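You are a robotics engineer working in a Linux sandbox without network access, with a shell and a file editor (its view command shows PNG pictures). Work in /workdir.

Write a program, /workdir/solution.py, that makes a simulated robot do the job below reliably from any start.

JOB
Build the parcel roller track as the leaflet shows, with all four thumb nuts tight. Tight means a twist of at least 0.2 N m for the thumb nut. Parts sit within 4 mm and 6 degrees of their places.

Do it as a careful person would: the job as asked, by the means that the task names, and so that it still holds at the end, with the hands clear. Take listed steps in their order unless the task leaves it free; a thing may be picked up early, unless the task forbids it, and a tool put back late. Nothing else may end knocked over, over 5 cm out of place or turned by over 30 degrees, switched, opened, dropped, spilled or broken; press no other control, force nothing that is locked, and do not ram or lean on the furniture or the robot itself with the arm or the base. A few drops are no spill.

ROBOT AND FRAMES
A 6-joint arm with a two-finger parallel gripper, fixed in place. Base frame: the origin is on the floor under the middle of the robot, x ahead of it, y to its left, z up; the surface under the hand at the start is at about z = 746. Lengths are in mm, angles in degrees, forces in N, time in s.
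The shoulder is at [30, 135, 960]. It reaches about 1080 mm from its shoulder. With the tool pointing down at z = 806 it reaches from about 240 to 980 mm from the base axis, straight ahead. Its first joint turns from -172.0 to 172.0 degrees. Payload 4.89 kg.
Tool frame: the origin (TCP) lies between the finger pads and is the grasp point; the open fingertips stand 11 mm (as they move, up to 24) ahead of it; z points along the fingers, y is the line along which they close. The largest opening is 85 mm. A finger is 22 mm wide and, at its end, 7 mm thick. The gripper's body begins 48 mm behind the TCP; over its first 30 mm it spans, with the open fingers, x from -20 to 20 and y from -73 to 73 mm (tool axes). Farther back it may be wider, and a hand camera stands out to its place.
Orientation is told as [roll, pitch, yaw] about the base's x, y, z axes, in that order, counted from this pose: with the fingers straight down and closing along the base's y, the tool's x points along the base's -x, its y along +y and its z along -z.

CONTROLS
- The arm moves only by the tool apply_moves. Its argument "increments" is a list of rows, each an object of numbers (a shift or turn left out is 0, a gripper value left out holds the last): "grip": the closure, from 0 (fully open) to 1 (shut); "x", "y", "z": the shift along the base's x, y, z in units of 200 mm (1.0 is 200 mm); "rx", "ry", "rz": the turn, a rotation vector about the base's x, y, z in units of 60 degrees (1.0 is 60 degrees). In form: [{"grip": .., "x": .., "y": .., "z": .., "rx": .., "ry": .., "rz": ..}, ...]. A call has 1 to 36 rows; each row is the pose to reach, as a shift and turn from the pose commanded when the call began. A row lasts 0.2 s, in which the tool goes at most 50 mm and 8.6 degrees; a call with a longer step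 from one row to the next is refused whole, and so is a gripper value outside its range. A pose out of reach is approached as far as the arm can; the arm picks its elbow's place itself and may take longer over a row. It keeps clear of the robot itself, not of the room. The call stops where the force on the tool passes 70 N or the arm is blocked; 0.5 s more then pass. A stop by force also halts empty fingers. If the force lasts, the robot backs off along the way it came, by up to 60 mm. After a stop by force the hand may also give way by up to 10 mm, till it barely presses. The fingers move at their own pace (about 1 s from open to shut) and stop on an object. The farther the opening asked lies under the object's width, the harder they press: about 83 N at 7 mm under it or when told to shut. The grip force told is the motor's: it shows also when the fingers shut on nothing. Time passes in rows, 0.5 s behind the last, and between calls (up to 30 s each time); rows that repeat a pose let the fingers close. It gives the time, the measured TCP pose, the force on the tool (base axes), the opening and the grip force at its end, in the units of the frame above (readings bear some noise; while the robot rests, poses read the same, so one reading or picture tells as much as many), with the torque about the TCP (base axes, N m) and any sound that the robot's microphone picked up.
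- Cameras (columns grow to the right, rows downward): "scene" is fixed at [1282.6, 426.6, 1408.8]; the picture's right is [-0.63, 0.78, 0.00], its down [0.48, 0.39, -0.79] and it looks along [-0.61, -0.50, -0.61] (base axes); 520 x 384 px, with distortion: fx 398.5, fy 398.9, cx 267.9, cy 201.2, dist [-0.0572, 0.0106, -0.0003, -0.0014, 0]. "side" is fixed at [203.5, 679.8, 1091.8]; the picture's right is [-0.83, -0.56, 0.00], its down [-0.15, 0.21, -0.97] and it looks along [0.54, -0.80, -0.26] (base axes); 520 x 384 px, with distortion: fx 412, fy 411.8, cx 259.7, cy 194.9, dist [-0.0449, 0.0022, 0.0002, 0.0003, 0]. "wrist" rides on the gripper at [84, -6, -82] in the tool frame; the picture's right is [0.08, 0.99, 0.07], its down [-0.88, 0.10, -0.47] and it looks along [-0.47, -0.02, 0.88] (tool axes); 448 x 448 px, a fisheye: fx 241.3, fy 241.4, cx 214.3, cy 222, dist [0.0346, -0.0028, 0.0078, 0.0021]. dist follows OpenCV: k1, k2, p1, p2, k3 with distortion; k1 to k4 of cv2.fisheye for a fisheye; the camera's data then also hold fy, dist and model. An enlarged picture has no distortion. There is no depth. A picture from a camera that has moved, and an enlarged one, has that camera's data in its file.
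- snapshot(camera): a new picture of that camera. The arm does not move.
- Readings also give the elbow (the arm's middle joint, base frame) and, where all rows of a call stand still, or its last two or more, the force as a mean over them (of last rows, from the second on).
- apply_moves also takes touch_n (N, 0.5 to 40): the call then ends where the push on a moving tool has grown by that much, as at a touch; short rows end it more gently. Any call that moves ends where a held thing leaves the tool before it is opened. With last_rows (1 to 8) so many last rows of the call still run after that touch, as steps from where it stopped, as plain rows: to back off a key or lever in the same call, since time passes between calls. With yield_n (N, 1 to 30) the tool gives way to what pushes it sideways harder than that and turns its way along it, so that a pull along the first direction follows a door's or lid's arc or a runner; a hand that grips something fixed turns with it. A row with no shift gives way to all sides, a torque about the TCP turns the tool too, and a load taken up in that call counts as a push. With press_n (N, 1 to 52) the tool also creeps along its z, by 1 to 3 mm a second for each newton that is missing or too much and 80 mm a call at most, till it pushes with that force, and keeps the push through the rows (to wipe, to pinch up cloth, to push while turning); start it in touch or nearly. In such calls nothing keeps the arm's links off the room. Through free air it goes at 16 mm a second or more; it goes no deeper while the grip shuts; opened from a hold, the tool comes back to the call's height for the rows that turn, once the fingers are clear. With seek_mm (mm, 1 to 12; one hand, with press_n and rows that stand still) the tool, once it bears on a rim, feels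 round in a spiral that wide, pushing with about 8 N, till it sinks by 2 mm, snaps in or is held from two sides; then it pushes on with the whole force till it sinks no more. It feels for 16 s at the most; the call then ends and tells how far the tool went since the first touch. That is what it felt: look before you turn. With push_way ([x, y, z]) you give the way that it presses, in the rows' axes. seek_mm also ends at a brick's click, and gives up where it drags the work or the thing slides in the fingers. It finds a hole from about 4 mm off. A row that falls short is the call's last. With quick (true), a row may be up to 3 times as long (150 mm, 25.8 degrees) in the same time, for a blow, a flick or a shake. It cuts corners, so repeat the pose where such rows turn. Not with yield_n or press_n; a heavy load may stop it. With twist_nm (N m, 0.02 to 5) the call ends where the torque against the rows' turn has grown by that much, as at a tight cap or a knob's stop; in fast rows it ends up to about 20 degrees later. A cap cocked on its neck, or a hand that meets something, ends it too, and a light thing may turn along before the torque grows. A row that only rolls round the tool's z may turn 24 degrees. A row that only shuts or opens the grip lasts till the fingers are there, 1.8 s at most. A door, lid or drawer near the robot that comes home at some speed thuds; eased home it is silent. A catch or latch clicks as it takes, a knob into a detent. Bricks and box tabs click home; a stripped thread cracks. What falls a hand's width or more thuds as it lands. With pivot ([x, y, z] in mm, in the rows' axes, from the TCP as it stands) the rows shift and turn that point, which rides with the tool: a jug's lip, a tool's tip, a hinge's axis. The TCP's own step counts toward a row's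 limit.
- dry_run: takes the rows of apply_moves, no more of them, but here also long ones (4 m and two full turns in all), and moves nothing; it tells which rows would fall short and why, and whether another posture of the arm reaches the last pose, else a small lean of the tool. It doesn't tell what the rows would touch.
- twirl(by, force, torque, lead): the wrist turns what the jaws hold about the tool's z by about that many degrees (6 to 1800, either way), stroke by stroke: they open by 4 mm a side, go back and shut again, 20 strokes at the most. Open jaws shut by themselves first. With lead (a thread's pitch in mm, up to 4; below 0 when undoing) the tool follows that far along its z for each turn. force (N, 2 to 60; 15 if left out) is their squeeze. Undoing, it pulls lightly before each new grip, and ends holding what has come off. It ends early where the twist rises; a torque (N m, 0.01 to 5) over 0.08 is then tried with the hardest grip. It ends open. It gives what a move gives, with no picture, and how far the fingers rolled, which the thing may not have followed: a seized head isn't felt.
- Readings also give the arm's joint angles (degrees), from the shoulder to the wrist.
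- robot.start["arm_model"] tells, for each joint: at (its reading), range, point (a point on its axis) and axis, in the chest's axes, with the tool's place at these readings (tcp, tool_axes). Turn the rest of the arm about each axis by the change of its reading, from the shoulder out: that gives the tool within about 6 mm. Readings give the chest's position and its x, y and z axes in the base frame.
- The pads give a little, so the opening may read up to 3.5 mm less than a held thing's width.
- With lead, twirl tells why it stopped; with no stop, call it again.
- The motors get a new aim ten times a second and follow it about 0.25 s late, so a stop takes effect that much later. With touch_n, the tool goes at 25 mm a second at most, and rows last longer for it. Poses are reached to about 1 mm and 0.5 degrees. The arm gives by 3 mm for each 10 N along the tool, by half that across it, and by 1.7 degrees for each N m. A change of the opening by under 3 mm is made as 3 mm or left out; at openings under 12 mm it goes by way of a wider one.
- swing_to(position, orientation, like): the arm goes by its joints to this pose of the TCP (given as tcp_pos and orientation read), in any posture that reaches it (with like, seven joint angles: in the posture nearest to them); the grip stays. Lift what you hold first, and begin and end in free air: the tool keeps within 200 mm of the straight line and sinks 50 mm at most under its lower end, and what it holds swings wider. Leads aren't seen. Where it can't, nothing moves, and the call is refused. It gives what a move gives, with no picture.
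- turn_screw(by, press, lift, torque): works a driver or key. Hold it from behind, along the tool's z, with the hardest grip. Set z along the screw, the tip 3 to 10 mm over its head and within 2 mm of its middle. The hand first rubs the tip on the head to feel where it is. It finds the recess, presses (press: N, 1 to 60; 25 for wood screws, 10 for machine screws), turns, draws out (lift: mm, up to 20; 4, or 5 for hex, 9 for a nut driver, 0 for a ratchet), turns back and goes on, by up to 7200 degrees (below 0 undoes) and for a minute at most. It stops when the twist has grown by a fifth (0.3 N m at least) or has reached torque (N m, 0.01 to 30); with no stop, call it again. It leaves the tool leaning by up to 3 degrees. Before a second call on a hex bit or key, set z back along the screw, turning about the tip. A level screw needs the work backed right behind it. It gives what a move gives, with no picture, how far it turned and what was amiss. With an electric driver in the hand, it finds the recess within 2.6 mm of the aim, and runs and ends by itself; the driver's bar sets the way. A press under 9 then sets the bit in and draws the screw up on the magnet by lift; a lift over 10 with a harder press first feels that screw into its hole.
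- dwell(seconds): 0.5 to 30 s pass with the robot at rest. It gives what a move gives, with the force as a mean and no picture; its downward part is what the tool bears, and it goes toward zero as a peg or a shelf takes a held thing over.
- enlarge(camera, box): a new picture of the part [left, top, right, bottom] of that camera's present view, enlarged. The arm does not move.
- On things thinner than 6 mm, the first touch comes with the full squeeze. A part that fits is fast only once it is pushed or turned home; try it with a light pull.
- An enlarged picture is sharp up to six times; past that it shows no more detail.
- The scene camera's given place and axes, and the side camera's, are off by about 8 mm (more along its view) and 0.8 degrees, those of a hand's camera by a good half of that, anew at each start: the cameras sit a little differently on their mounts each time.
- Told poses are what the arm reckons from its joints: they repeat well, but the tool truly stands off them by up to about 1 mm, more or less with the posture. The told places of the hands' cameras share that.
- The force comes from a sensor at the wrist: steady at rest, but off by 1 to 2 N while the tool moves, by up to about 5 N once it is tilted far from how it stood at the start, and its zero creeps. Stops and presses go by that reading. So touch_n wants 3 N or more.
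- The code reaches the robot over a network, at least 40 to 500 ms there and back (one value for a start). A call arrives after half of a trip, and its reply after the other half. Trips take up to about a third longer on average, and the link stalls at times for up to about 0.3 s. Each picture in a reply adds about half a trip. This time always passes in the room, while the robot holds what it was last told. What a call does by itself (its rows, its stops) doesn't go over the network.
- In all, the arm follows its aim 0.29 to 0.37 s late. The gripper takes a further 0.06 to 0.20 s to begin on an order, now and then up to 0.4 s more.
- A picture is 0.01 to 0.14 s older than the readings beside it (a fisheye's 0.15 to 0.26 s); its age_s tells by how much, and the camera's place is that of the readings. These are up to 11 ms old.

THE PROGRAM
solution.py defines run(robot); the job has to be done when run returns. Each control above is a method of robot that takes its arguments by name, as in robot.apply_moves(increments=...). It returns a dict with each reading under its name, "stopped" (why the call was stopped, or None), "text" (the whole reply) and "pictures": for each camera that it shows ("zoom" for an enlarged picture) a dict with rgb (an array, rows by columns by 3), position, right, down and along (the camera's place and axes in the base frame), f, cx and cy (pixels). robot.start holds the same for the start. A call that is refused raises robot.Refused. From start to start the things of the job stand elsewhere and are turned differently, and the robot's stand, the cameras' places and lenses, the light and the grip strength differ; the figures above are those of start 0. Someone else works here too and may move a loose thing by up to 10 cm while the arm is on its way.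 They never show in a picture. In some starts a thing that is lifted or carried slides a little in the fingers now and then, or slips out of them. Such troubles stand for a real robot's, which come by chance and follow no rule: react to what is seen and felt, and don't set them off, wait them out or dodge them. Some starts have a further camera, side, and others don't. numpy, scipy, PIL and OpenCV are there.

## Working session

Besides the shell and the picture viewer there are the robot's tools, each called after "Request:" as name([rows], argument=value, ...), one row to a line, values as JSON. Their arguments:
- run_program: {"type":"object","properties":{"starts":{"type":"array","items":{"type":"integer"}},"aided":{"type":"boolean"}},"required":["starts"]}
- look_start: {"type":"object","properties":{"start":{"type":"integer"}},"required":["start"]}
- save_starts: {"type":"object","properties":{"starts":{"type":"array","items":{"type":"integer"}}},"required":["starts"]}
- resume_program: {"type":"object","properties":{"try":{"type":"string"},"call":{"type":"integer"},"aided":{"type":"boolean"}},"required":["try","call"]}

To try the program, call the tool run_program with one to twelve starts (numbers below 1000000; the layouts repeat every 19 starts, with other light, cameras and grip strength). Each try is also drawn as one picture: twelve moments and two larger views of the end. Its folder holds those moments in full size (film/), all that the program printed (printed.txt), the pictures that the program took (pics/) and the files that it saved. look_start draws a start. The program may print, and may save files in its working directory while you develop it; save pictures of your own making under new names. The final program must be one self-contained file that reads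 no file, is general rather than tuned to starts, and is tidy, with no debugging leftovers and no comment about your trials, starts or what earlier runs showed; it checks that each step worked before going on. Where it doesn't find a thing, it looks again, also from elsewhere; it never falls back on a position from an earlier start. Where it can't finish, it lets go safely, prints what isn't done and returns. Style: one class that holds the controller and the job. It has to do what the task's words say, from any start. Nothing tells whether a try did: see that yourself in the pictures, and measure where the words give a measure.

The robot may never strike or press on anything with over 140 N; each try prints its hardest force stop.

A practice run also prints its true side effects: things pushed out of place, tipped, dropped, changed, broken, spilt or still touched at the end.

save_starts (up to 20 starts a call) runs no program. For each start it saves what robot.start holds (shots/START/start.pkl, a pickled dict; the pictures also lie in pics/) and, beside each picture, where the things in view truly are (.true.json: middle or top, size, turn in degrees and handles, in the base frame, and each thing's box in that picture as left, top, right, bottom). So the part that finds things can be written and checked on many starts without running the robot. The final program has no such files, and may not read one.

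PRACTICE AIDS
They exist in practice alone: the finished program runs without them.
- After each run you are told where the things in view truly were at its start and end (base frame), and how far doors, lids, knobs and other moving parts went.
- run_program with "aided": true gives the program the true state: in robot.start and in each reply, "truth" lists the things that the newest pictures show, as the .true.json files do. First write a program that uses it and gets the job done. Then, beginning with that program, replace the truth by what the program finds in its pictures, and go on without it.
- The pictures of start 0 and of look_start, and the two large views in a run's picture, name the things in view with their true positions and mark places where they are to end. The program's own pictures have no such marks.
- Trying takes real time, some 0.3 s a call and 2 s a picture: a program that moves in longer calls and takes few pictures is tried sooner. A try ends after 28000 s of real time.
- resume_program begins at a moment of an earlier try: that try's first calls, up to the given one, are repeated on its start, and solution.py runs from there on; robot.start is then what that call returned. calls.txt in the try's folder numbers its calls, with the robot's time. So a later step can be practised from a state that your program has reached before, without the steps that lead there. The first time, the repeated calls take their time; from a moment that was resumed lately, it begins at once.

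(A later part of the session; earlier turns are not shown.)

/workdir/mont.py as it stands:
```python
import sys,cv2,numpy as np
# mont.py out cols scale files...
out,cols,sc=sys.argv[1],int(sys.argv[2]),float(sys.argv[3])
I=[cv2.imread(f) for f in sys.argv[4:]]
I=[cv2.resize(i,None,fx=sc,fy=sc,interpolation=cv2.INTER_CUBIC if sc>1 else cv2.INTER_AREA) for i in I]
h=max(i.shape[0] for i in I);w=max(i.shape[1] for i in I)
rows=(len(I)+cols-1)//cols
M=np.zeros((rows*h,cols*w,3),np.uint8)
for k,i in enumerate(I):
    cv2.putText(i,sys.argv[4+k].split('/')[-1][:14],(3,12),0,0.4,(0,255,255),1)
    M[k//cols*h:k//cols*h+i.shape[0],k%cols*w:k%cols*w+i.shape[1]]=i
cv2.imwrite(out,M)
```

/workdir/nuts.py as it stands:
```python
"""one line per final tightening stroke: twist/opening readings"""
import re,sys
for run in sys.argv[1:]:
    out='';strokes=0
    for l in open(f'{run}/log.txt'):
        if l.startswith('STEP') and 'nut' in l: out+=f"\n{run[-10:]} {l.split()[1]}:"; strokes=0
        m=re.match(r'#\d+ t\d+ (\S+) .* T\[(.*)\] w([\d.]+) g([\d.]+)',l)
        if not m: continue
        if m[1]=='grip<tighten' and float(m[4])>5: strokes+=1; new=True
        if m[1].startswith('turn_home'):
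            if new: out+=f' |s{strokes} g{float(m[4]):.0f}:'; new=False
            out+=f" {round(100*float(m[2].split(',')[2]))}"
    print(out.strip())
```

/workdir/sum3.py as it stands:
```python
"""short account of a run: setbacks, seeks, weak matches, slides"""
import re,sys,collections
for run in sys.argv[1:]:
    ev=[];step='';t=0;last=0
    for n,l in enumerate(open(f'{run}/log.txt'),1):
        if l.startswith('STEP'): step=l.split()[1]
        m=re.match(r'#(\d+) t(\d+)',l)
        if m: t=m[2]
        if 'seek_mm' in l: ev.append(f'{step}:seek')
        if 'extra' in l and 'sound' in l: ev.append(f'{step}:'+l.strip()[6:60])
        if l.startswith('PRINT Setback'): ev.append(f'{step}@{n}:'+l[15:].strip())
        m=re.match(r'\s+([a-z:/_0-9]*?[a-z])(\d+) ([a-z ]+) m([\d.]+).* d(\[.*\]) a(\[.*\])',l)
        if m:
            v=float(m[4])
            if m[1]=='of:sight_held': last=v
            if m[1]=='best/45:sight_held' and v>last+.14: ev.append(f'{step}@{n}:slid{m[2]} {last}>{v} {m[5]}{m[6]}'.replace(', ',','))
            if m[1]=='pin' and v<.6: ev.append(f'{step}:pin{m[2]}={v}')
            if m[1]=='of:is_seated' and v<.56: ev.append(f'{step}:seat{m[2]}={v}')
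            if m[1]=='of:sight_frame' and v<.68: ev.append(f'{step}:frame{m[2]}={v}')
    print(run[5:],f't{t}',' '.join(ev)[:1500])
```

Request:
run_program(starts=[57,58,59,60,61,62,63,65,68,69])

```text
start 57: the program ran to its end; ended at 1426 s after 847 calls; force stops 0; side effects: none; picture: runs/031_start57/film.png
truly, at the start (base frame, mm): track frame middle [694.0, -120.0, 786.0], turned 91.0 degrees; steel roller middle [554.0, 167.0, 768.0], turned 14.0 degrees; steel roller middle [595.0, 178.0, 768.0], turned 14.0 degrees; steel roller middle [678.0, 199.0, 768.0], turned 14.0 degrees; steel roller middle [719.0, 209.0, 768.0], turned 14.0 degrees; steel roller middle [761.0, 219.0, 768.0], turned 14.0 degrees; steel roller middle [637.0, 188.0, 768.0], turned 14.0 degrees; brake roller middle [802.0, 230.0, 768.0], turned 14.0 degrees; steel roller middle [843.0, 240.0, 768.0], turned 14.0 degrees; spacer middle [523.0, -560.0, 778.0], turned 177.0 degrees; spacer middle [566.0, -573.0, 778.0], turned -164.0 degrees; spacer middle [604.0, -543.0, 778.0], turned -171.0 degrees; spacer middle [656.0, -555.0, 778.0], turned -16.0 degrees; guide rail middle [689.0, -350.0, 769.0], turned -1.0 degrees; guide rail middle [650.0, -434.0, 769.0], turned 172.0 degrees; end stop middle [773.0, -546.0, 789.0], turned 93.0 degrees
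truly, at the end (base frame, mm): track frame middle [694.0, -120.0, 786.0], turned 91.0 degrees; steel roller middle [694.0, -160.0, 780.0], turned 91.0 degrees; steel roller middle [694.0, -118.0, 780.0], turned 91.0 degrees; steel roller middle [697.0, -245.0, 780.0], turned 91.0 degrees; steel roller middle [698.0, -287.0, 780.0], turned 92.0 degrees; steel roller middle [695.0, -202.0, 780.0], turned 91.0 degrees; steel roller middle [693.0, -75.0, 780.0], turned 91.0 degrees; brake roller middle [691.0, -32.0, 780.0], turned 91.0 degrees; steel roller middle [690.0, 11.0, 780.0], turned 92.0 degrees; spacer middle [772.0, -2.0, 778.0], turned -121.0 degrees; spacer middle [616.0, -239.0, 778.0], turned -108.0 degrees; spacer middle [610.0, -6.0, 778.0], turned -110.0 degrees; spacer middle [778.0, -234.0, 778.0], turned 45.0 degrees; guide rail middle [613.0, -122.0, 807.0], turned -88.0 degrees; guide rail middle [775.0, -117.0, 807.0], turned 91.0 degrees; end stop middle [689.0, 50.0, 795.0], turned 91.0 degrees
The roller track is built, with all four thumb nuts tight.

start 58: the program ran to its end; ended at 1488 s after 866 calls; force stops 0; side effects: none; picture: runs/031_start58/film.png
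truly, at the start (base frame, mm): track frame middle [620.0, -101.0, 789.0], turned -97.0 degrees; steel roller middle [562.0, 224.0, 772.0], turned -4.0 degrees; steel roller middle [521.0, 227.0, 772.0], turned -4.0 degrees; steel roller middle [602.0, 221.0, 772.0], turned -4.0 degrees; steel roller middle [643.0, 218.0, 772.0], turned -4.0 degrees; steel roller middle [683.0, 215.0, 772.0], turned -4.0 degrees; steel roller middle [724.0, 212.0, 772.0], turned -4.0 degrees; brake roller middle [481.0, 230.0, 772.0], turned -4.0 degrees; steel roller middle [764.0, 209.0, 772.0], turned -4.0 degrees; spacer middle [344.0, -518.0, 781.0], turned 125.0 degrees; spacer middle [362.0, -484.0, 781.0], turned 15.0 degrees; spacer middle [458.0, -515.0, 781.0], turned -116.0 degrees; spacer middle [506.0, -538.0, 781.0], turned -66.0 degrees; guide rail middle [476.0, -346.0, 773.0], turned -166.0 degrees; guide rail middle [513.0, -410.0, 773.0], turned -172.0 degrees; end stop middle [592.0, -531.0, 792.0], turned 94.0 degrees
truly, at the end (base frame, mm): track frame middle [617.0, -100.0, 789.0], turned -97.0 degrees; steel roller middle [612.0, -142.0, 783.0], turned -97.0 degrees; steel roller middle [603.0, -224.0, 783.0], turned -97.0 degrees; steel roller middle [618.0, -102.0, 783.0], turned -97.0 degrees; steel roller middle [622.0, -62.0, 783.0], turned -97.0 degrees; steel roller middle [627.0, -22.0, 783.0], turned -97.0 degrees; steel roller middle [632.0, 19.0, 783.0], turned -97.0 degrees; brake roller middle [608.0, -183.0, 783.0], turned -97.0 degrees; steel roller middle [637.0, 59.0, 783.0], turned -97.0 degrees; spacer middle [554.0, 20.0, 781.0], turned -164.0 degrees; spacer middle [528.0, -202.0, 781.0], turned 83.0 degrees; spacer middle [708.0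, 1.0, 781.0], turned -63.0 degrees; spacer middle [682.0, -220.0, 781.0], turned -13.0 degrees; guide rail middle [694.0, -108.0, 809.0], turned 83.0 degrees; guide rail middle [540.0, -90.0, 809.0], turned 83.0 degrees; end stop middle [599.0, -261.0, 798.0], turned 84.0 degrees
Setback: the thumb nut isn't between the fingers
Setback: the thumb nut isn't where it was seen
The roller track is built, with all four thumb nuts tight.

start 59: the program ran to its end; ended at 1401 s after 794 calls; force stops 0; side effects: none; picture: runs/031_start59/film.png
truly, at the start (base frame, mm): track frame middle [681.0, 129.0, 781.0], turned -68.0 degrees; steel roller middle [455.0, 407.0, 764.0], turned 11.0 degrees; steel roller middle [494.0, 431.0, 764.0], turned 11.0 degrees; steel roller middle [571.0, 446.0, 764.0], turned 11.0 degrees; steel roller middle [610.0, 453.0, 764.0], turned 11.0 degrees; steel roller middle [648.0, 460.0, 764.0], turned 11.0 degrees; steel roller middle [686.0, 468.0, 764.0], turned 11.0 degrees; brake roller middle [533.0, 438.0, 764.0], turned 11.0 degrees; steel roller middle [725.0, 475.0, 764.0], turned 11.0 degrees; spacer middle [614.0, -351.0, 766.0], turned -124.0 degrees; spacer middle [721.0, -317.0, 774.0], turned 78.0 degrees; spacer middle [576.0, -223.0, 766.0], turned -32.0 degrees; spacer middle [830.0, -235.0, 774.0], turned 131.0 degrees; guide rail middle [744.0, -118.0, 765.0], turned -162.0 degrees; guide rail middle [761.0, -191.0, 765.0], turned -158.0 degrees; end stop middle [881.0, -266.0, 784.0], turned 112.0 degrees
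truly, at the end (base frame, mm): track frame middle [677.0, 131.0, 781.0], turned -67.0 degrees; steel roller middle [619.0, 274.0, 775.0], turned -68.0 degrees; steel roller middle [634.0, 237.0, 775.0], turned 112.0 degrees; steel roller middle [678.0, 129.0, 775.0], turned -68.0 degrees; steel roller middle [693.0, 92.0, 775.0], turned 112.0 degrees; steel roller middle [724.0, 20.0, 775.0], turned -67.0 degrees; steel roller middle [663.0, 165.0, 775.0], turned -68.0 degrees; brake roller middle [708.0, 56.0, 775.0], turned -68.0 degrees; steel roller middle [648.0, 201.0, 775.0], turned -68.0 degrees; spacer middle [705.0, 259.0, 773.0], turned -56.0 degrees; spacer middle [649.0, 3.0, 773.0], turned 145.0 degrees; spacer middle [567.0, 201.0, 773.0], turned 19.0 degrees; spacer middle [787.0, 60.0, 773.0], turned -178.0 degrees; guide rail middle [745.0, 159.0, 800.0], turned 112.0 degrees; guide rail middle [609.0, 102.0, 800.0], turned 113.0 degrees; end stop middle [737.0, -14.0, 789.0], turned 113.0 degrees
The roller track is built, with all four thumb nuts tight.

start 60: the program ran to its end; ended at 1466 s after 785 calls; force stops 0; side effects: none; picture: runs/031_start60/film.png
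truly, at the start (base frame, mm): track frame middle [596.0, 127.0, 782.0], turned -89.0 degrees; steel roller middle [381.0, 421.0, 765.0], turned 0.0 degrees; steel roller middle [424.0, 433.0, 765.0], turned -2.0 degrees; steel roller middle [508.0, 430.0, 765.0], turned -2.0 degrees; steel roller middle [549.0, 429.0, 765.0], turned -2.0 degrees; steel roller middle [675.0, 425.0, 765.0], turned 178.0 degrees; steel roller middle [633.0, 426.0, 765.0], turned -2.0 degrees; brake roller middle [591.0, 428.0, 765.0], turned -2.0 degrees; steel roller middle [466.0, 431.0, 765.0], turned 178.0 degrees; spacer middle [470.0, -314.0, 775.0], turned 89.0 degrees; spacer middle [550.0, -311.0, 775.0], turned 119.0 degrees; spacer middle [580.0, -307.0, 775.0], turned -80.0 degrees; spacer middle [636.0, -317.0, 775.0], turned 9.0 degrees; guide rail middle [596.0, -119.0, 766.0], turned -161.0 degrees; guide rail middle [626.0, -186.0, 766.0], turned -167.0 degrees; end stop middle [727.0, -297.0, 786.0], turned 102.0 degrees
truly, at the end (base frame, mm): track frame middle [595.0, 127.0, 782.0], turned -89.0 degrees; steel roller middle [598.0, -2.0, 777.0], turned -89.0 degrees; steel roller middle [596.0, 83.0, 777.0], turned -89.0 degrees; steel roller middle [595.0, 166.0, 777.0], turned -89.0 degrees; steel roller middle [596.0, 125.0, 777.0], turned -89.0 degrees; steel roller middle [592.0, 292.0, 777.0], turned 91.0 degrees; steel roller middle [593.0, 250.0, 777.0], turned -89.0 degrees; brake roller middle [597.0, 40.0, 777.0], turned -89.0 degrees; steel roller middle [594.0, 208.0, 777.0], turned 92.0 degrees; spacer middle [678.0, 15.0, 775.0], turned 151.0 degrees; spacer middle [518.0, 11.0, 775.0], turned 135.0 degrees; spacer middle [514.0, 240.0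, 775.0], turned -64.0 degrees; spacer middle [673.0, 244.0, 775.0], turned 55.0 degrees; guide rail middle [676.0, 128.0, 804.0], turned 91.0 degrees; guide rail middle [516.0, 125.0, 804.0], turned 91.0 degrees; end stop middle [599.0, -40.0, 792.0], turned 91.0 degrees
The roller track is built, with all four thumb nuts tight.

start 61: the program ran to its end; ended at 1517 s after 873 calls; force stops 0; side effects: none; picture: runs/031_start61/film.png
truly, at the start (base frame, mm): track frame middle [739.0, 129.0, 780.0], turned -94.0 degrees; steel roller middle [471.0, 384.0, 763.0], turned 23.0 degrees; steel roller middle [509.0, 400.0, 763.0], turned 22.0 degrees; steel roller middle [546.0, 415.0, 763.0], turned 22.0 degrees; steel roller middle [621.0, 445.0, 763.0], turned 22.0 degrees; steel roller middle [658.0, 460.0, 763.0], turned 22.0 degrees; steel roller middle [695.0, 475.0, 763.0], turned 22.0 degrees; brake roller middle [583.0, 430.0, 763.0], turned 22.0 degrees; steel roller middle [733.0, 490.0, 763.0], turned 22.0 degrees; spacer middle [625.0, -324.0, 765.0], turned 40.0 degrees; spacer middle [653.0, -279.0, 773.0], turned 95.0 degrees; spacer middle [686.0, -310.0, 773.0], turned 127.0 degrees; spacer middle [756.0, -300.0, 773.0], turned 53.0 degrees; guide rail middle [740.0, -125.0, 764.0], turned 176.0 degrees; guide rail middle [761.0, -183.0, 764.0], turned 179.0 degrees; end stop middle [845.0, -302.0, 783.0], turned 89.0 degrees
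truly, at the end (base frame, mm): track frame middle [739.0, 129.0, 780.0], turned -94.0 degrees; steel roller middle [738.0, 126.0, 775.0], turned -94.0 degrees; steel roller middle [737.0, 86.0, 775.0], turned -94.0 degrees; steel roller middle [731.0, 5.0, 775.0], turned -94.0 degrees; steel roller middle [749.0, 287.0, 775.0], turned -94.0 degrees; steel roller middle [747.0, 247.0, 775.0], turned -94.0 degrees; steel roller middle [744.0, 207.0, 775.0], turned -94.0 degrees; brake roller middle [733.0, 46.0, 775.0], turned -93.0 degrees; steel roller middle [741.0, 167.0, 775.0], turned -94.0 degrees; spacer middle [655.0, 24.0, 773.0], turned 64.0 degrees; spacer middle [669.0, 244.0, 773.0], turned 108.0 degrees; spacer middle [808.0, 14.0, 773.0], turned 167.0 degrees; spacer middle [822.0, 234.0, 773.0], turned 63.0 degrees; guide rail middle [816.0, 123.0, 800.0], turned -94.0 degrees; guide rail middle [663.0, 133.0, 800.0], turned -94.0 degrees; end stop middle [729.0, -32.0, 789.0], turned 86.0 degrees
Setback: the guide rail has slipped out of the fingers
Setback: the guide rail isn't in its place
Setback: the fingers met something beside the thumb nut
Setback: the fingers met something beside the thumb nut
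Setback: the thumb nut has slipped out of the fingers
The roller track is built, with all four thumb nuts tight.

start 62: the program ran to its end; ended at 1612 s after 824 calls; force stops 0; side effects: none; picture: runs/031_start62/film.png
truly, at the start (base frame, mm): track frame middle [625.0, -114.0, 780.0], turned -86.0 degrees; steel roller middle [563.0, 198.0, 763.0], turned -178.0 degrees; steel roller middle [524.0, 197.0, 763.0], turned 2.0 degrees; steel roller middle [603.0, 200.0, 763.0], turned 2.0 degrees; steel roller middle [761.0, 205.0, 763.0], turned -178.0 degrees; steel roller middle [641.0, 215.0, 763.0], turned -177.0 degrees; steel roller middle [682.0, 203.0, 763.0], turned 2.0 degrees; brake roller middle [722.0, 204.0, 763.0], turned -178.0 degrees; steel roller middle [482.0, 178.0, 763.0], turned 1.0 degrees; spacer middle [426.0, -469.0, 772.0], turned -20.0 degrees; spacer middle [455.0, -505.0, 772.0], turned -52.0 degrees; spacer middle [405.0, -449.0, 772.0], turned -58.0 degrees; spacer middle [527.0, -503.0, 772.0], turned 15.0 degrees; guide rail middle [581.0, -358.0, 764.0], turned 165.0 degrees; guide rail middle [574.0, -406.0, 764.0], turned 164.0 degrees; end stop middle [618.0, -548.0, 783.0], turned 75.0 degrees
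truly, at the end (base frame, mm): track frame middle [624.0, -114.0, 780.0], turned -86.0 degrees; steel roller middle [618.0, -37.0, 774.0], turned 94.0 degrees; steel roller middle [616.0, 2.0, 774.0], turned -86.0 degrees; steel roller middle [625.0, -116.0, 774.0], turned 94.0 degrees; steel roller middle [621.0, -77.0, 774.0], turned 94.0 degrees; steel roller middle [629.0, -156.0, 774.0], turned 94.0 degrees; steel roller middle [634.0, -236.0, 774.0], turned 94.0 degrees; brake roller middle [630.0, -195.0, 774.0], turned 94.0 degrees; steel roller middle [614.0, 42.0, 774.0], turned -86.0 degrees; spacer middle [540.0, -11.0, 772.0], turned 43.0 degrees; spacer middle [708.0, -217.0, 772.0], turned 13.0 degrees; spacer middle [557.0, -228.0, 772.0], turned 9.0 degrees; spacer middle [692.0, 0.0, 772.0], turned 78.0 degrees; guide rail middle [549.0, -119.0, 800.0], turned 94.0 degrees; guide rail middle [700.0, -108.0, 800.0], turned 94.0 degrees; end stop middle [636.0, -272.0, 788.0], turned 95.0 degrees
The roller track is built, with all four thumb nuts tight.

start 63: the program ran to its end; ended at 1298 s after 784 calls; force stops 0; side effects: none; picture: runs/031_start63/film.png
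truly, at the start (base frame, mm): track frame middle [663.0, -10.0, 790.0], turned -101.0 degrees; steel roller middle [468.0, 349.0, 771.0], turned 3.0 degrees; steel roller middle [511.0, 352.0, 771.0], turned -178.0 degrees; steel roller middle [597.0, 357.0, 771.0], turned 3.0 degrees; steel roller middle [769.0, 367.0, 771.0], turned 4.0 degrees; steel roller middle [683.0, 362.0, 771.0], turned 3.0 degrees; steel roller middle [726.0, 364.0, 771.0], turned 3.0 degrees; brake roller middle [640.0, 359.0, 771.0], turned 3.0 degrees; steel roller middle [554.0, 354.0, 771.0], turned 3.0 degrees; spacer middle [496.0, -385.0, 782.0], turned 77.0 degrees; spacer middle [471.0, -460.0, 774.0], turned -132.0 degrees; spacer middle [534.0, -435.0, 782.0], turned 24.0 degrees; spacer middle [607.0, -381.0, 782.0], turned 85.0 degrees; guide rail middle [659.0, -273.0, 773.0], turned 174.0 degrees; guide rail middle [610.0, -325.0, 773.0], turned 173.0 degrees; end stop middle [696.0, -475.0, 793.0], turned 78.0 degrees
truly, at the end (base frame, mm): track frame middle [662.0, -10.0, 790.0], turned -101.0 degrees; steel roller middle [694.0, 157.0, 784.0], turned -101.0 degrees; steel roller middle [686.0, 114.0, 784.0], turned 80.0 degrees; steel roller middle [670.0, 30.0, 784.0], turned -101.0 degrees; steel roller middle [662.0, -12.0, 784.0], turned -101.0 degrees; steel roller middle [638.0, -140.0, 784.0], turned -101.0 degrees; steel roller middle [654.0, -55.0, 784.0], turned -101.0 degrees; brake roller middle [646.0, -98.0, 784.0], turned -100.0 degrees; steel roller middle [677.0, 72.0, 784.0], turned -100.0 degrees; spacer middle [721.0, -141.0, 782.0], turned 127.0 degrees; spacer middle [764.0, 91.0, 782.0], turned -81.0 degrees; spacer middle [604.0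, 121.0, 782.0], turned 74.0 degrees; spacer middle [560.0, -111.0, 782.0], turned 120.0 degrees; guide rail middle [581.0, 5.0, 812.0], turned 80.0 degrees; guide rail middle [743.0, -25.0, 812.0], turned 79.0 degrees; end stop middle [631.0, -180.0, 799.0], turned 79.0 degrees
Setback: the thumb nut isn't between the fingers
Setback: the thumb nut isn't where it was seen
The roller track is built, with all four thumb nuts tight.

start 65: the program ran to its end; ended at 1405 s after 844 calls; force stops 0; side effects: none; picture: runs/031_start65/film.png
truly, at the start (base frame, mm): track frame middle [589.0, -151.0, 799.0], turned -106.0 degrees; steel roller middle [492.0, 189.0, 781.0], turned -14.0 degrees; steel roller middle [576.0, 167.0, 781.0], turned -15.0 degrees; steel roller middle [617.0, 157.0, 781.0], turned -14.0 degrees; steel roller middle [743.0, 124.0, 781.0], turned -14.0 degrees; steel roller middle [697.0, 124.0, 781.0], turned -13.0 degrees; steel roller middle [534.0, 178.0, 781.0], turned 166.0 degrees; brake roller middle [659.0, 146.0, 781.0], turned -14.0 degrees; steel roller middle [785.0, 114.0, 781.0], turned -14.0 degrees; spacer middle [332.0, -509.0, 792.0], turned -74.0 degrees; spacer middle [381.0, -522.0, 792.0], turned -162.0 degrees; spacer middle [402.0, -499.0, 792.0], turned 79.0 degrees; spacer middle [436.0, -563.0, 792.0], turned 55.0 degrees; guide rail middle [522.0, -387.0, 782.0], turned 164.0 degrees; guide rail middle [505.0, -464.0, 782.0], turned 158.0 degrees; end stop middle [522.0, -624.0, 803.0], turned 68.0 degrees
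truly, at the end (base frame, mm): track frame middle [589.0, -151.0, 799.0], turned -106.0 degrees; steel roller middle [600.0, -112.0, 794.0], turned -105.0 degrees; steel roller middle [624.0, -29.0, 794.0], turned -106.0 degrees; steel roller middle [634.0, 13.0, 794.0], turned -106.0 degrees; steel roller middle [576.0, -195.0, 794.0], turned -106.0 degrees; steel roller middle [553.0, -278.0, 794.0], turned -106.0 degrees; steel roller middle [612.0, -70.0, 794.0], turned 74.0 degrees; brake roller middle [565.0, -236.0, 794.0], turned -106.0 degrees; steel roller middle [588.0, -153.0, 794.0], turned -105.0 degrees; spacer middle [635.0, -287.0, 792.0], turned -15.0 degrees; spacer middle [478.0, -243.0, 792.0], turned -58.0 degrees; spacer middle [542.0, -15.0, 792.0], turned -159.0 degrees; spacer middle [700.0, -60.0, 792.0], turned 114.0 degrees; guide rail middle [510.0, -128.0, 821.0], turned 75.0 degrees; guide rail middle [668.0, -173.0, 821.0], turned 74.0 degrees; end stop middle [542.0, -317.0, 809.0], turned 74.0 degrees
Setback: the end stop has slipped out of the fingers
The roller track is built, with all four thumb nuts tight.

start 68: the program ran to its end; ended at 1352 s after 794 calls; force stops 0; side effects: none; picture: runs/031_start68/film.png
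truly, at the start (base frame, mm): track frame middle [682.0, -112.0, 799.0], turned -111.0 degrees; steel roller middle [652.0, 219.0, 781.0], turned -12.0 degrees; steel roller middle [609.0, 228.0, 781.0], turned -12.0 degrees; steel roller middle [566.0, 237.0, 781.0], turned -12.0 degrees; steel roller middle [738.0, 202.0, 781.0], turned 168.0 degrees; steel roller middle [782.0, 193.0, 781.0], turned -12.0 degrees; steel roller middle [825.0, 184.0, 781.0], turned -12.0 degrees; brake roller middle [695.0, 211.0, 781.0], turned -12.0 degrees; steel roller middle [868.0, 175.0, 781.0], turned -12.0 degrees; spacer middle [472.0, -536.0, 791.0], turned -67.0 degrees; spacer middle [490.0, -574.0, 791.0], turned 93.0 degrees; spacer middle [555.0, -546.0, 791.0], turned 110.0 degrees; spacer middle [609.0, -572.0, 791.0], turned -30.0 degrees; guide rail middle [618.0, -360.0, 782.0], turned 163.0 degrees; guide rail middle [615.0, -447.0, 782.0], turned 173.0 degrees; end stop middle [703.0, -585.0, 803.0], turned 84.0 degrees
truly, at the end (base frame, mm): track frame middle [682.0, -111.0, 799.0], turned -111.0 degrees; steel roller middle [634.0, -239.0, 793.0], turned -111.0 degrees; steel roller middle [712.0, -31.0, 793.0], turned -111.0 degrees; steel roller middle [727.0, 10.0, 793.0], turned -111.0 degrees; steel roller middle [665.0, -155.0, 793.0], turned 69.0 degrees; steel roller middle [743.0, 51.0, 793.0], turned -111.0 degrees; steel roller middle [696.0, -73.0, 793.0], turned -110.0 degrees; brake roller middle [650.0, -197.0, 793.0], turned -111.0 degrees; steel roller middle [681.0, -114.0, 793.0], turned -111.0 degrees; spacer middle [561.0, -195.0, 791.0], turned -28.0 degrees; spacer middle [717.0, -254.0, 791.0], turned 134.0 degrees;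 spacer middle [802.0, -28.0, 791.0], turned 149.0 degrees; spacer middle [645.0, 31.0, 791.0], turned 9.0 degrees; guide rail middle [760.0, -141.0, 822.0], turned -111.0 degrees; guide rail middle [603.0, -82.0, 822.0], turned 69.0 degrees; end stop middle [619.0, -276.0, 809.0], turned 69.0 degrees
Setback: the thumb nut isn't between the fingers
Setback: the thumb nut isn't where it was seen
The roller track is built, with all four thumb nuts tight.

start 69: the program ran to its end; ended at 1398 s after 820 calls; force stops 0; side effects: none; picture: runs/031_start69/film.png
truly, at the start (base frame, mm): track frame middle [636.0, -25.0, 781.0], turned -54.0 degrees; steel roller middle [426.0, 285.0, 765.0], turned 10.0 degrees; steel roller middle [464.0, 291.0, 765.0], turned 10.0 degrees; steel roller middle [540.0, 304.0, 765.0], turned 10.0 degrees; steel roller middle [579.0, 311.0, 765.0], turned 10.0 degrees; steel roller middle [502.0, 298.0, 765.0], turned -170.0 degrees; steel roller middle [655.0, 324.0, 765.0], turned 10.0 degrees; brake roller middle [614.0, 333.0, 765.0], turned -170.0 degrees; steel roller middle [693.0, 330.0, 765.0], turned 10.0 degrees; spacer middle [490.0, -449.0, 774.0], turned -34.0 degrees; spacer middle [529.0, -466.0, 774.0], turned -25.0 degrees; spacer middle [577.0, -445.0, 774.0], turned 59.0 degrees; spacer middle [591.0, -472.0, 774.0], turned 163.0 degrees; guide rail middle [608.0, -298.0, 766.0], turned -180.0 degrees; guide rail middle [606.0, -352.0, 766.0], turned -176.0 degrees; end stop middle [695.0, -469.0, 784.0], turned -92.0 degrees
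truly, at the end (base frame, mm): track frame middle [636.0, -25.0, 781.0], turned -54.0 degrees; steel roller middle [547.0, 99.0, 776.0], turned -54.0 degrees; steel roller middle [569.0, 68.0, 776.0], turned 126.0 degrees; steel roller middle [614.0, 5.0, 776.0], turned -54.0 degrees; steel roller middle [637.0, -27.0, 776.0], turned 126.0 degrees; steel roller middle [592.0, 36.0, 776.0], turned 126.0 degrees; steel roller middle [705.0, -122.0, 776.0], turned -54.0 degrees; brake roller middle [683.0, -91.0, 776.0], turned 126.0 degrees; steel roller middle [659.0, -59.0, 776.0], turned -54.0 degrees; spacer middle [634.0, 104.0, 774.0], turned 46.0 degrees; spacer middle [514.0, 18.0, 774.0], turned 69.0 degrees; spacer middle [637.0, -155.0, 774.0], turned 153.0 degrees; spacer middle [758.0, -69.0, 774.0], turned -102.0 degrees; guide rail middle [696.0, 17.0, 801.0], turned 125.0 degrees; guide rail middle [576.0, -68.0, 801.0], turned 126.0 degrees; end stop middle [727.0, -151.0, 790.0], turned -55.0 degrees
Setback: the thumb nut isn't between the fingers
Setback: the thumb nut isn't where it was seen
The roller track is built, with all four thumb nuts tight.
```

```bash
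cd /workdir; python sum3.py runs/031_*; python nuts.py runs/031_* | cut -c1-90; grep -B4 -A3 "slipped" runs/031_start61/log.txt runs/031_start65/log.txt -h | grep -v "^   \(fit\|best\)" | cut -c1-230
```

```text
031_start57 t1426 9:seek 1:seat121=0.55 2:seat125=0.46 3:seat129=0.46 13:seek 15:seek
031_start58 t1488 2@101:slid35 0.61>0.81 [-0.55,-0.12,2.57][-0.0,0.2,0.0] 11:seek 2:seat121=0.53 14:frame155=0.63 14:seek 18@817:the thumb nut isn't between the fingers 18:pin187=0.27 18@822:the thumb nut isn't where it was seen
031_start59 t1401 9:seek 11:seek 17:seek
031_start60 t1466 14:frame145=0.63
031_start61 t1517 10:seek 11:seek 13@426:the guide rail has slipped out of the fingers 13@455:the guide rail isn't in its place 14:seek 15@520:the fingers met something beside the thumb nut 16@637:the fingers met something beside the thumb nut 17@760:the thumb nut has slipped out of the fingers
031_start62 t1612 11:seek 1:seat122=0.53 2:seat126=0.46 3:seat130=0.49 14:frame162=0.66 14:seek 14:frame163=0.61
031_start63 t1298 13:seek 15:frame160=0.62 18@763:the thumb nut isn't between the fingers 18:pin182=0.0 18@768:the thumb nut isn't where it was seen
031_start65 t1405 6@191:slid65 0.71>0.88 [0.51,0.34,0.97][-0.0,3.7,-0.4] 8@250:the end stop has slipped out of the fingers 1:seat124=0.51 3:seat130=0.46 4:seat134=0.46 5:seat138=0.53 15:frame174=0.64
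031_start68 t1352 8:pin84=0.58 10:seek 17@676:the thumb nut isn't between the fingers 17:pin178=0.19 17@681:the thumb nut isn't where it was seen
031_start69 t1398 12:seek 14:frame148=0.65 15@465:the thumb nut isn't between the fingers 15:pin152=0.16 15@470:the thumb nut isn't where it was seen
31_start57 15: |s10 g18: 33 37 38
31_start57 16: |s10 g35: 23 21 28 34 30 21 16 6 40 46 |s11 g75: 48 65 65
31_start57 17: |s10 g17: 32 37 36
31_start57 18: |s10 g24: 39 42 57
31_start58 15: |s8 g18: 28 28 31 29 27 21 18 14 10 5 |s9 g42: 43 45 46
31_start58 16: |s8 g19: 21 20 26 31 37 38
31_start58 17: |s8 g18: 35 27 26 22 23 14 12 9 6 -2 |s9 g42: -1 14 25 32 38 37
31_start58 18: |s8 g18: 7 -5 6 14 17 23 29 28 39 32 |s9 g42: -9 19 30 37 41
31_start59 15: |s8 g19: 30 28 28 21 15 21 18 12 9 -2 |s9 g32: 41 47 50
31_start59 16: |s8 g18: 21 26 32 34 43
31_start59 17: |s8 g17: 15 23 30 37 34
31_start59 18: |s8 g17: 19 21 19 32 29 35 36 34
31_start60 15: |s9 g21: 44 49 50
31_start60 16: |s9 g32: 14 20 32 35 30
31_start60 17: |s9 g22: 30 30 44
31_start60 18: |s9 g20: 37 42 49
31_start61 15: |s9 g17: 19 26 42 30 32
31_start61 16: |s8 g18: 19 23 21 19 15 10 7 3 11 29 |s9 g31: 40 35 32
31_start61 17: |s8 g17: 23 28 27 34 36 34
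31_start61 18: |s8 g17: 29 31 34 38
31_start62 15: |s9 g17: 24 22 26 42 46 49
31_start62 16: |s9 g23: 27 32 39 43
31_start62 17: |s9 g19: 21 27 27 29 34 39 44
31_start62 18: |s9 g21: 18 26 31 20 31 40 49
31_start63 15: |s8 g16: 34 45 40
31_start63 16: |s8 g29: 20 29 35 45 43
31_start63 17: |s8 g16: 16 4 24 12 30 40 47
31_start63 18: |s8 g16: 18 5 7 27 28 30 34 40
31_start65 15: |s9 g20: 13 22 26 30 33 37
31_start65 16: |s9 g18: 25 34 33 45
31_start65 17: |s9 g21: 20 22 25 34 40 43
31_start65 18: |s9 g40: 14 23 23 38 30 17 9 0 16 43 |s10 g84: 29 54 43 38
31_start68 15: |s8 g17: 41 39 38
31_start68 16: |s8 g17: 35 35 46
31_start68 17: |s8 g16: 21 24 31 35 44
31_start68 18: |s8 g17: 28 46 34 40
31_start69 15: |s9 g17: 11 13 16 19 27 30 33 36
31_start69 16: |s9 g18: 20 39 36 34
31_start69 17: |s9 g18: 16 41 36 36
31_start69 18: |s9 g17: 19 21 28 22 7 14 -4 26 34 38 |s10 g31: 42 50 52
#352 t661 feel<reach_for<fetch 12r d[-0.0, -0.0, -51.6] {'touch_n': 5} p[740.5, -125.3, 782.8] o[-0.1, 0.1, -4.4] F[0.0, -0.8, 0.9] T[0.11, -0.01, 0.05] w38.1 g0.1 
#353 t662 grip<fetch 2r d[0.0, 0.0, 0.0]  p[740.4, -125.3, 782.9] o[-0.1, 0.1, -4.4] F[0.2, -0.9, 1.9] T[0.18, 0.12, 0.03] w32.3 g30.3 
#354 t663 go<fetch 6r d[0.0, 0.0, 51.6]  p[740.2, -124.9, 834.6] o[-0.1, 0.1, -4.4] F[-0.2, -0.9, 0.6] T[0.12, -0.01, 0.02] w0.0 g1.4 stopped in row 5: the held thing left the tool; the commanded pose is now the measured one
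#355 t665 grip<go 2r d[0.0, 0.0, 0.0]  p[740.3, -124.9, 834.9] o[-0.1, 0.1, -4.4] F[-0.2, -0.9, 0.4] T[0.13, -0.02, 0.02] w38.1 g0.0 
PRINT Setback: the guide rail has slipped out of the fingers
SCAN [740.2, -124.9, 834.6] guide rail True
#356 t668 go<travel<look_from 8r d[72.0, 4.2, 175.5]  p[811.8, -120.6, 1010.2] o[0.1, 7.9, -0.1] F[-0.3, -1.1, 0.2] T[0.14, -0.05, 0.01] w85.1 g0.1 
--
#674 t1186 feel<reach_for<fetch 13r d[0.1, -0.1, -57.5] {'touch_n': 5} p[827.9, -270.3, 777.1] o[0.0, -0.1, 60.2] F[-0.3, -1.4, 0.5] T[0.23, -0.01, 0.03] w31.7 g0.1 
#675 t1187 grip<fetch 2r d[0.0, 0.0, 0.0]  p[827.9, -270.3, 777.2] o[0.0, -0.1, 60.2] F[-0.4, -1.3, 0.6] T[0.23, -0.01, 0.04] w26.9 g30.0 
#676 t1189 go<fetch 6r d[0.0, -0.0, 57.5]  p[828.0, -270.2, 834.9] o[0.0, -0.1, 60.2] F[-0.3, -1.3, 0.2] T[0.21, -0.02, 0.02] w0.0 g14.0 stopped in row 6: the held thing left the tool; the commanded pose is now the measured one
#677 t1191 grip<go 2r d[0.0, 0.0, 0.0]  p[828.0, -270.2, 834.8] o[0.0, -0.1, 60.2] F[-0.4, -1.4, -0.2] T[0.21, -0.04, 0.03] w32.0 g0.1 
PRINT Setback: the thumb nut has slipped out of the fingers
SCAN [828.0, -270.2, 834.9] thumb nut True
#678 t1194 go<travel<look_from 12r d[35.9, 16.0, 181.7]  p[863.4, -253.9, 1016.8] o[-2.4, 0.2, -0.4] F[-0.4, -1.3, 0.3] T[0.2, -0.05, 0.02] w85.1 g0.1 
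--
#210 t420 feel<reach_for<fetch 8r d[-0.0, 0.1, -33.9] {'touch_n': 5} p[522.4, -623.4, 837.6] o[-0.1, 0.3, -21.5] F[0.1, 0.5, -0.2] T[-0.08, -0.02, 0.0] w14.4 g0.0 
#211 t422 grip<fetch 2r d[0.0, 0.0, 0.0]  p[522.3, -623.3, 837.5] o[-0.1, 0.4, -21.5] F[-0.2, 0.6, -0.4] T[-0.09, -0.12, 0.01] w6.0 g83.1 
#212 t423 go<fetch 5r d[-0.0, -0.0, 34.0]  p[522.1, -623.2, 871.9] o[-0.1, 0.4, -21.5] F[0.0, 0.3, -1.2] T[-0.05, -0.04, -0.02] w0.0 g50.8 stopped in row 5: the held thing left the tool; the commanded pose is now the measured one
#213 t425 grip<go 2r d[0.0, 0.0, 0.0]  p[522.1, -623.2, 871.9] o[-0.1, 0.4, -21.5] F[-0.5, -0.1, -1.4] T[-0.01, -0.1, -0.02] w14.0 g0.1 
PRINT Setback: the end stop has slipped out of the fingers
SCAN [522.1, -623.2, 871.9] end stop True
#214 t427 go<travel<look_from 8r d[63.2, 38.0, 156.8]  p[584.8, -584.7, 1028.8] o[0.0, 7.9, -0.2] F[0.0, 0.2, 0.3] T[-0.02, -0.02, 0.0] w85.2 g0.1 
```

```bash
cd /workdir && cat > t51.py <<'E'
import re,glob,numpy as np
for run in sorted(glob.glob('runs/02[45]_*')+glob.glob('runs/031_*')):
    v=[]
    for l in open(run+'/log.txt'):
        m=re.match(r'#\d+ t\d+ (\S+) .* T\[(.*)\] w([\d.]+) g([\d.]+)',l)
        if m and m[1]=='grip<tighten' and float(m[4])<1: v.append(float(m[2].split(',')[2]))
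    print(run[-2:],'%.2f±%.2f'%(np.mean(v),np.std(v)),end='; ')
E
python t51.py; echo; sed -n 426,470p runs/031_start61/log.txt | grep -v "^   \(fit\|best\)" | sed -e 's/ T\[[^]]*\]//' | cut -c1-170; sed -n 514,522p runs/031_start61/log.txt | cut -c1-190;  sed -n 631,638p runs/031_start61/log.txt | cut -c1-190; grep -n "pin84" -A2 runs/031_start68/log.txt; python mont.py pics/m.png 1 0.8 runs/031_start68/ov/084.jpg
```

```text
42 0.02±0.01; 43 0.01±0.01; 44 0.01±0.01; 46 0.02±0.01; 49 -0.02±0.01; 50 -0.01±0.01; 51 0.00±0.01; 52 0.02±0.01; 53 -0.01±0.01; 54 -0.00±0.02; 55 0.00±0.01; 57 0.02±0.01; 58 0.01±0.01; 59 0.00±0.01; 60 -0.01±0.01; 61 0.03±0.01; 62 0.05±0.01; 63 0.02±0.01; 65 -0.03±0.01; 68 -0.01±0.01; 69 0.02±0.01; 
PRINT Setback: the guide rail has slipped out of the fingers
SCAN [740.2, -124.9, 834.6] guide rail True
#356 t668 go<travel<look_from 8r d[72.0, 4.2, 175.5]  p[811.8, -120.6, 1010.2] o[0.1, 7.9, -0.1] F[-0.3, -1.1, 0.2] w85.1 g0.1 
#361 t671 go<travel<look_from 7r d[-24.5, 71.5, -41.4]  p[787.9, -49.3, 968.6] o[-19.9, 0.0, -4.7] F[0.1, -1.2, 0.8] w85.1 g0.2 
#363 t673 go<travel<examine 7r d[-48.1, -75.7, -105.9]  p[739.1, -125.3, 862.9] o[0.1, 0.1, -4.7] F[0.2, -0.7, 0.8] w85.1 g0.0 
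   pin139 guide rail m0.82 sc0.88 at[740.1, -124.8, 764.0] d[0.51, 0.15, 1.13] a[0.0, 0.0, -0.1]
#365 t676 go<travel<reach_for 4r d[0.7, 0.2, -0.1]  p[740.2, -125.3, 863.0] o[0.1, 0.1, -4.6] F[0.2, -0.7, 0.7] w37.8 g0.1 
#366 t677 go<settle<reach_for 4r d[-0.0, 0.1, -28.5]  p[740.0, -125.4, 833.9] o[-0.1, -0.2, -4.6] F[-0.1, -0.9, 0.9] w37.8 g0.0 
#367 t680 feel<reach_for<fetch 12r d[0.0, 0.2, -50.5] {'touch_n': 5} p[740.6, -124.7, 783.7] o[0.0, -0.2, -4.6] F[-0.1, -1.0, 0.7] w37.8 g0.1 
#368 t682 grip<fetch 2r d[0.0, 0.0, 0.0]  p[740.6, -124.7, 783.8] o[-0.1, -0.2, -4.6] F[0.1, -1.0, 0.7] w32.3 g31.2 
#369 t684 go<fetch 6r d[-0.0, -0.0, 50.6]  p[740.8, -124.5, 834.0] o[0.0, -0.2, -4.6] F[-0.2, -0.9, -1.6] w32.3 g30.8 
#370 t688 go<travel<insert 16r d[-50.1, 245.2, 34.2]  p[690.1, 120.5, 868.5] o[0.1, 0.1, 86.3] F[0.2, -1.4, -1.6] w32.3 g31.2 
#371 t690 go<travel<insert 6r d[126.0, 3.9, 1.4]  p[816.3, 124.4, 869.6] o[0.1, 0.1, 86.3] F[-0.8, -1.0, -1.3] w32.3 g30.8 
   of:sight_held141 guide rail m0.98 sc0.00 at[816.1, 123.7, 849.6] d[0.66, 1.11, 0.23] a[0.0, -0.2, 0.2]
   of:sight_frame142 frame m0.81 sc0.00 at[740.3, 127.9, 741.5] d[0.0, -0.2, -0.0] a[-0.0, -0.0, -0.1]
#374 t692 go<insert 5r d[0.9, -0.6, -24.7]  p[817.4, 124.1, 845.1] o[0.1, 0.1, 86.3] F[-0.3, -1.3, -1.1] w32.3 g30.5 
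#375 t693 go<settle<insert 4r d[-0.1, -0.1, -0.0]  p[817.4, 124.1, 845.1] o[0.1, 0.1, 86.3] F[-0.2, -0.9, -0.8] w32.3 g31.0 
#376 t696 feel<insert 7r d[-0.1, -0.1, -8.0] {'touch_n': 4} p[817.0, 123.9, 837.2] o[0.3, 0.5, 86.6] F[-0.7, -1.3, -0.9] w32.3 g31.0 
#377 t697 feel<insert 5r d[0.0, 0.0, -19.2] {'touch_n': 5} p[817.0, 124.3, 824.8] o[0.2, 1.0, 86.7] F[0.2, -1.3, -0.8] w32.3 g31.1 stopped in row 5: TOUCH
#378 t699 grip<let_go 2r d[0.0, 0.0, 0.0]  p[817.1, 124.2, 824.9] o[0.2, 1.0, 86.7] F[0.0, -1.0, 0.9] w38.1 g0.0 
#379 t701 go<let_go 6r d[0.0, 0.0, 60.0]  p[816.6, 124.3, 885.0] o[0.2, 1.0, 86.7] F[0.2, -1.0, 0.2] w38.1 g0.0 
   of:sight_frame143 frame m0.74 sc0.00 at[740.6, 128.3, 741.5] d[0.27, -0.11, -0.01] a[-0.0, -0.0, -0.1]
   of:is_seated144 guide rail m0.59 sc0.00 at[817.4, 122.9, 799.9] d[0.19, -0.53, 0.05] a[0.0, 0.0, 0.5]
#382 t705 go<travel<look_from 15r d[29.7, 84.3, 120.8]  p[846.1, 208.8, 1005.8] o[-20.0, 0.6, 8.6] F[0.3, -0.8, 0.1] w85.1 g0.0 
#384 t707 go<travel<look_from 8r d[-47.7, -122.3, 14.8]  p[798.9, 86.8, 1020.8] o[10.2, -16.5, 8.8] F[0.0, -0.7, -0.1] w85.1 g0.1 
   pin145 guide rail m0.87 sc0.00 at[817.3, 123.7, 804.6] d[0.08, 0.23, 4.75] a[-2.6, 0.4, 0.2]
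PRINT Setback: the guide rail isn't in its place
#386 t710 go<travel<look_from 6r d[48.4, 46.6, -58.6]  p[847.4, 133.3, 961.7] o[0.0, -6.9, 9.8] F[-0.1, -1.1, 0.8] w85.1 g0.0 
   of:sight_frame147 frame m0.88 sc0.00 at[740.0, 128.6, 741.5] d[-0.06, 0.0, -0.01] a[-0.0, 0.0, 0.0]
   of:is_seated148 guide rail m0.79 sc0.00 at[818.8, 122.2, 799.8] d[2.08, -1.68, -0.01] a[-0.0, 0.0, 0.9]
#389 t712 go<travel<look_from 6r d[-1.2, 75.6, 43.8]  p[846.2, 209.0, 1006.2] o[-20.1, 0.1, 8.7] F[0.1, -1.1, 0.4] w85.1 g0.1 
#391 t715 go<travel<look_from 8r d[-47.8, -122.2, 14.6]  p[799.1, 86.4, 1020.1] o[10.1, -16.7, 8.8] F[-0.2, -0.8, 0.0] w85.1 g0.0 
   pin149 guide rail m0.82 sc0.00 at[819.5, 122.9, 798.4] d[2.77, -0.94, -1.4] a[0.0, -0.1, 1.0]
#393 t721 go<travel<look_from 17r d[-57.9, 83.6, -9.9]  p[740.4, 170.1, 1010.4] o[-19.7, 0.1, 86.4] F[0.2, -1.2, 0.3] w85.1 g0.0 
#395 t723 go<travel<examine 7r d[76.9, -45.5, -147.0]  p[817.5, 124.8, 863.1] o[0.2, 2.8, 86.8] F[-0.1, -0.8, 0.5] w85.1 g0.0 
   pin151 guide rail m0.86 sc0.00 at[817.2, 123.7, 805.2] d[-0.11, 0.08, 0.65] a[-0.2, 0.6, -0.2]
#397 t726 go<travel<reach_for 5r d[0.5, 0.0, 0.5]  p[817.6, 125.0, 863.2] o[0.8, 3.0, 86.3] F[0.0, -0.9, 0.5] w37.8 g0.0 
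#398 t728 go<settle<reach_for 4r d[0.1, -0.1, -11.8]  p[817.6, 125.0, 852.2] o[0.8, 3.0, 86.3] F[0.1, -0.9, 0.8] w37.8 g0.0 
#399 t730 feel<reach_for<fetch 7r d[-0.3, -0.1, -27.1] {'touch_n': 5} p[817.5, 124.4, 824.8] o[0.8, 3.0, 86.3] F[-0.2, -1.0, 0.5] w37.8 g0.0 
#400 t732 grip<fetch 2r d[0.0, 0.0, 0.0]  p[817.4, 124.5, 824.7] o[0.9, 3.0, 86.3] F[-0.6, -0.9, 0.9] w32.3 g30.6 
   pin163 thumb nut m0.98 sc0.87 at[828.6, -270.8, 757.2] d[0.2, 0.19, 0.81] a[0.0, 0.0, 0.0]
   fit:examine164 thumb nut m1.00 sc0.00 at[828.6, -270.8, 757.0] d[0.06, 0.05, -0.17] a[0.0, 0.0, 0.0]
#440 t799 go<travel<reach_for 4r d[0.0, 0.0, -0.1]  p[828.9, -270.5, 863.0] o[0.0, -0.1, -30.2] F[-0.4, -0.7, 0.6] T[0.08, -0.03, 0.03] w32.0 g0.1 
#441 t800 go<settle<reach_for 4r d[-0.1, -0.1, -28.5]  p[829.0, -270.8, 834.4] o[0.0, -0.1, -30.2] F[-0.5, -1.0, 0.9] T[0.13, -0.05, 0.04] w32.0 g0.2 
#442 t803 feel<reach_for<fetch 13r d[-0.1, -0.0, -57.7] {'touch_n': 5} p[828.8, -271.2, 788.4] o[-0.1, -0.1, -30.2] F[-0.2, -0.9, 1.5] T[0.07, -0.04, 0.02] w32.0 g0.3 stopped in row 12: TOUC
#443 t805 go<reach_for<fetch 4r d[-0.0, -0.0, 45.9]  p[829.0, -271.4, 834.2] o[0.0, 0.1, -29.8] F[-0.2, -0.9, -0.1] T[0.1, -0.03, 0.02] w32.0 g0.1 
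PRINT Setback: the fingers met something beside the thumb nut
#444 t810 go<travel<look_from 7r d[25.1, 63.1, 60.2]  p[853.7, -208.0, 894.6] o[-19.9, -0.1, -30.0] F[-0.2, -0.8, 0.4] T[0.1, -0.04, 0.04] w85.1 g0.2 
#446 t812 go<travel<examine 6r d[-72.2, -21.0, -31.8]  p[781.3, -228.8, 862.8] o[0.0, 0.1, -30.0] F[0.0, -0.4, 0.7] T[0.05, 0.02, 0.02] w85.1 g0.0 
#552 t989 feel<reach_for<fetch 13r d[-0.0, 0.0, -58.1] {'touch_n': 5} p[684.8, -225.0, 782.5] o[0.1, 0.0, -29.8] F[-0.3, -1.0, 1.7] T[0.14, -0.05, 0.02] w31.7 g0.1 stopped in row 13: TOUCH
#553 t991 go<reach_for<fetch 5r d[0.7, 1.3, 3.0]  p[685.6, -223.4, 785.1] o[0.1, 0.0, -29.8] F[-0.5, -1.0, 0.5] T[0.14, -0.05, 0.02] w31.7 g0.1 
#554 t992 feel<reach_for<fetch 3r d[0.1, -0.1, -9.1] {'touch_n': 5} p[685.8, -223.5, 782.7] o[0.1, 0.0, -29.8] F[0.0, -1.3, 1.1] T[0.16, -0.03, 0.04] w31.7 g0.1 stopped in row 3: TOUCH
#555 t994 go<reach_for<fetch 5r d[-1.4, -2.7, 3.0]  p[684.3, -225.9, 785.9] o[0.1, 0.0, -29.8] F[-0.5, -0.7, 0.1] T[0.1, -0.05, 0.03] w31.7 g0.0 
#556 t995 feel<reach_for<fetch 3r d[0.0, -0.1, -9.5] {'touch_n': 5} p[684.1, -225.9, 782.7] o[0.1, 0.0, -29.8] F[-0.2, -1.0, 1.4] T[0.14, -0.02, 0.05] w31.7 g0.1 stopped in row 3: TOUCH
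#557 t997 go<reach_for<fetch 5r d[0.8, 1.2, 51.6]  p[684.5, -224.6, 834.1] o[0.1, 0.0, -29.8] F[-0.6, -1.0, -0.1] T[0.16, -0.04, 0.03] w31.7 g0.0 
PRINT Setback: the fingers met something beside the thumb nut
#558 t1001 go<travel<look_from 7r d[1.0, -33.6, 57.6]  p[686.5, -257.9, 892.0] o[-19.9, 0.0, -29.8] F[-0.5, -0.6, 0.3] T[0.09, -0.03, 0.04] w85.1 g0.1 
234:   pin84 end stop m0.58 sc0.69 at[702.9, -584.6, 801.9] d[-1.51, -2.16, 4.77] a[0.0, 0.0, 4.1]
235-   fit:examine85 end stop m0.78 sc0.00 at[703.0, -584.5, 801.9] d[0.1, 0.07, -0.05] a[-0.0, 0.1, -0.0]
236-#199 t418 go<travel<reach_for 5r d[-1.4, -2.2, 0.0]  p[703.5, -584.6, 887.0] o[-0.3, 0.0, -6.4] F[0.4, 0.6, -0.4] T[-0.09, 0.07, 0.0] w14.4 g0.0 
```

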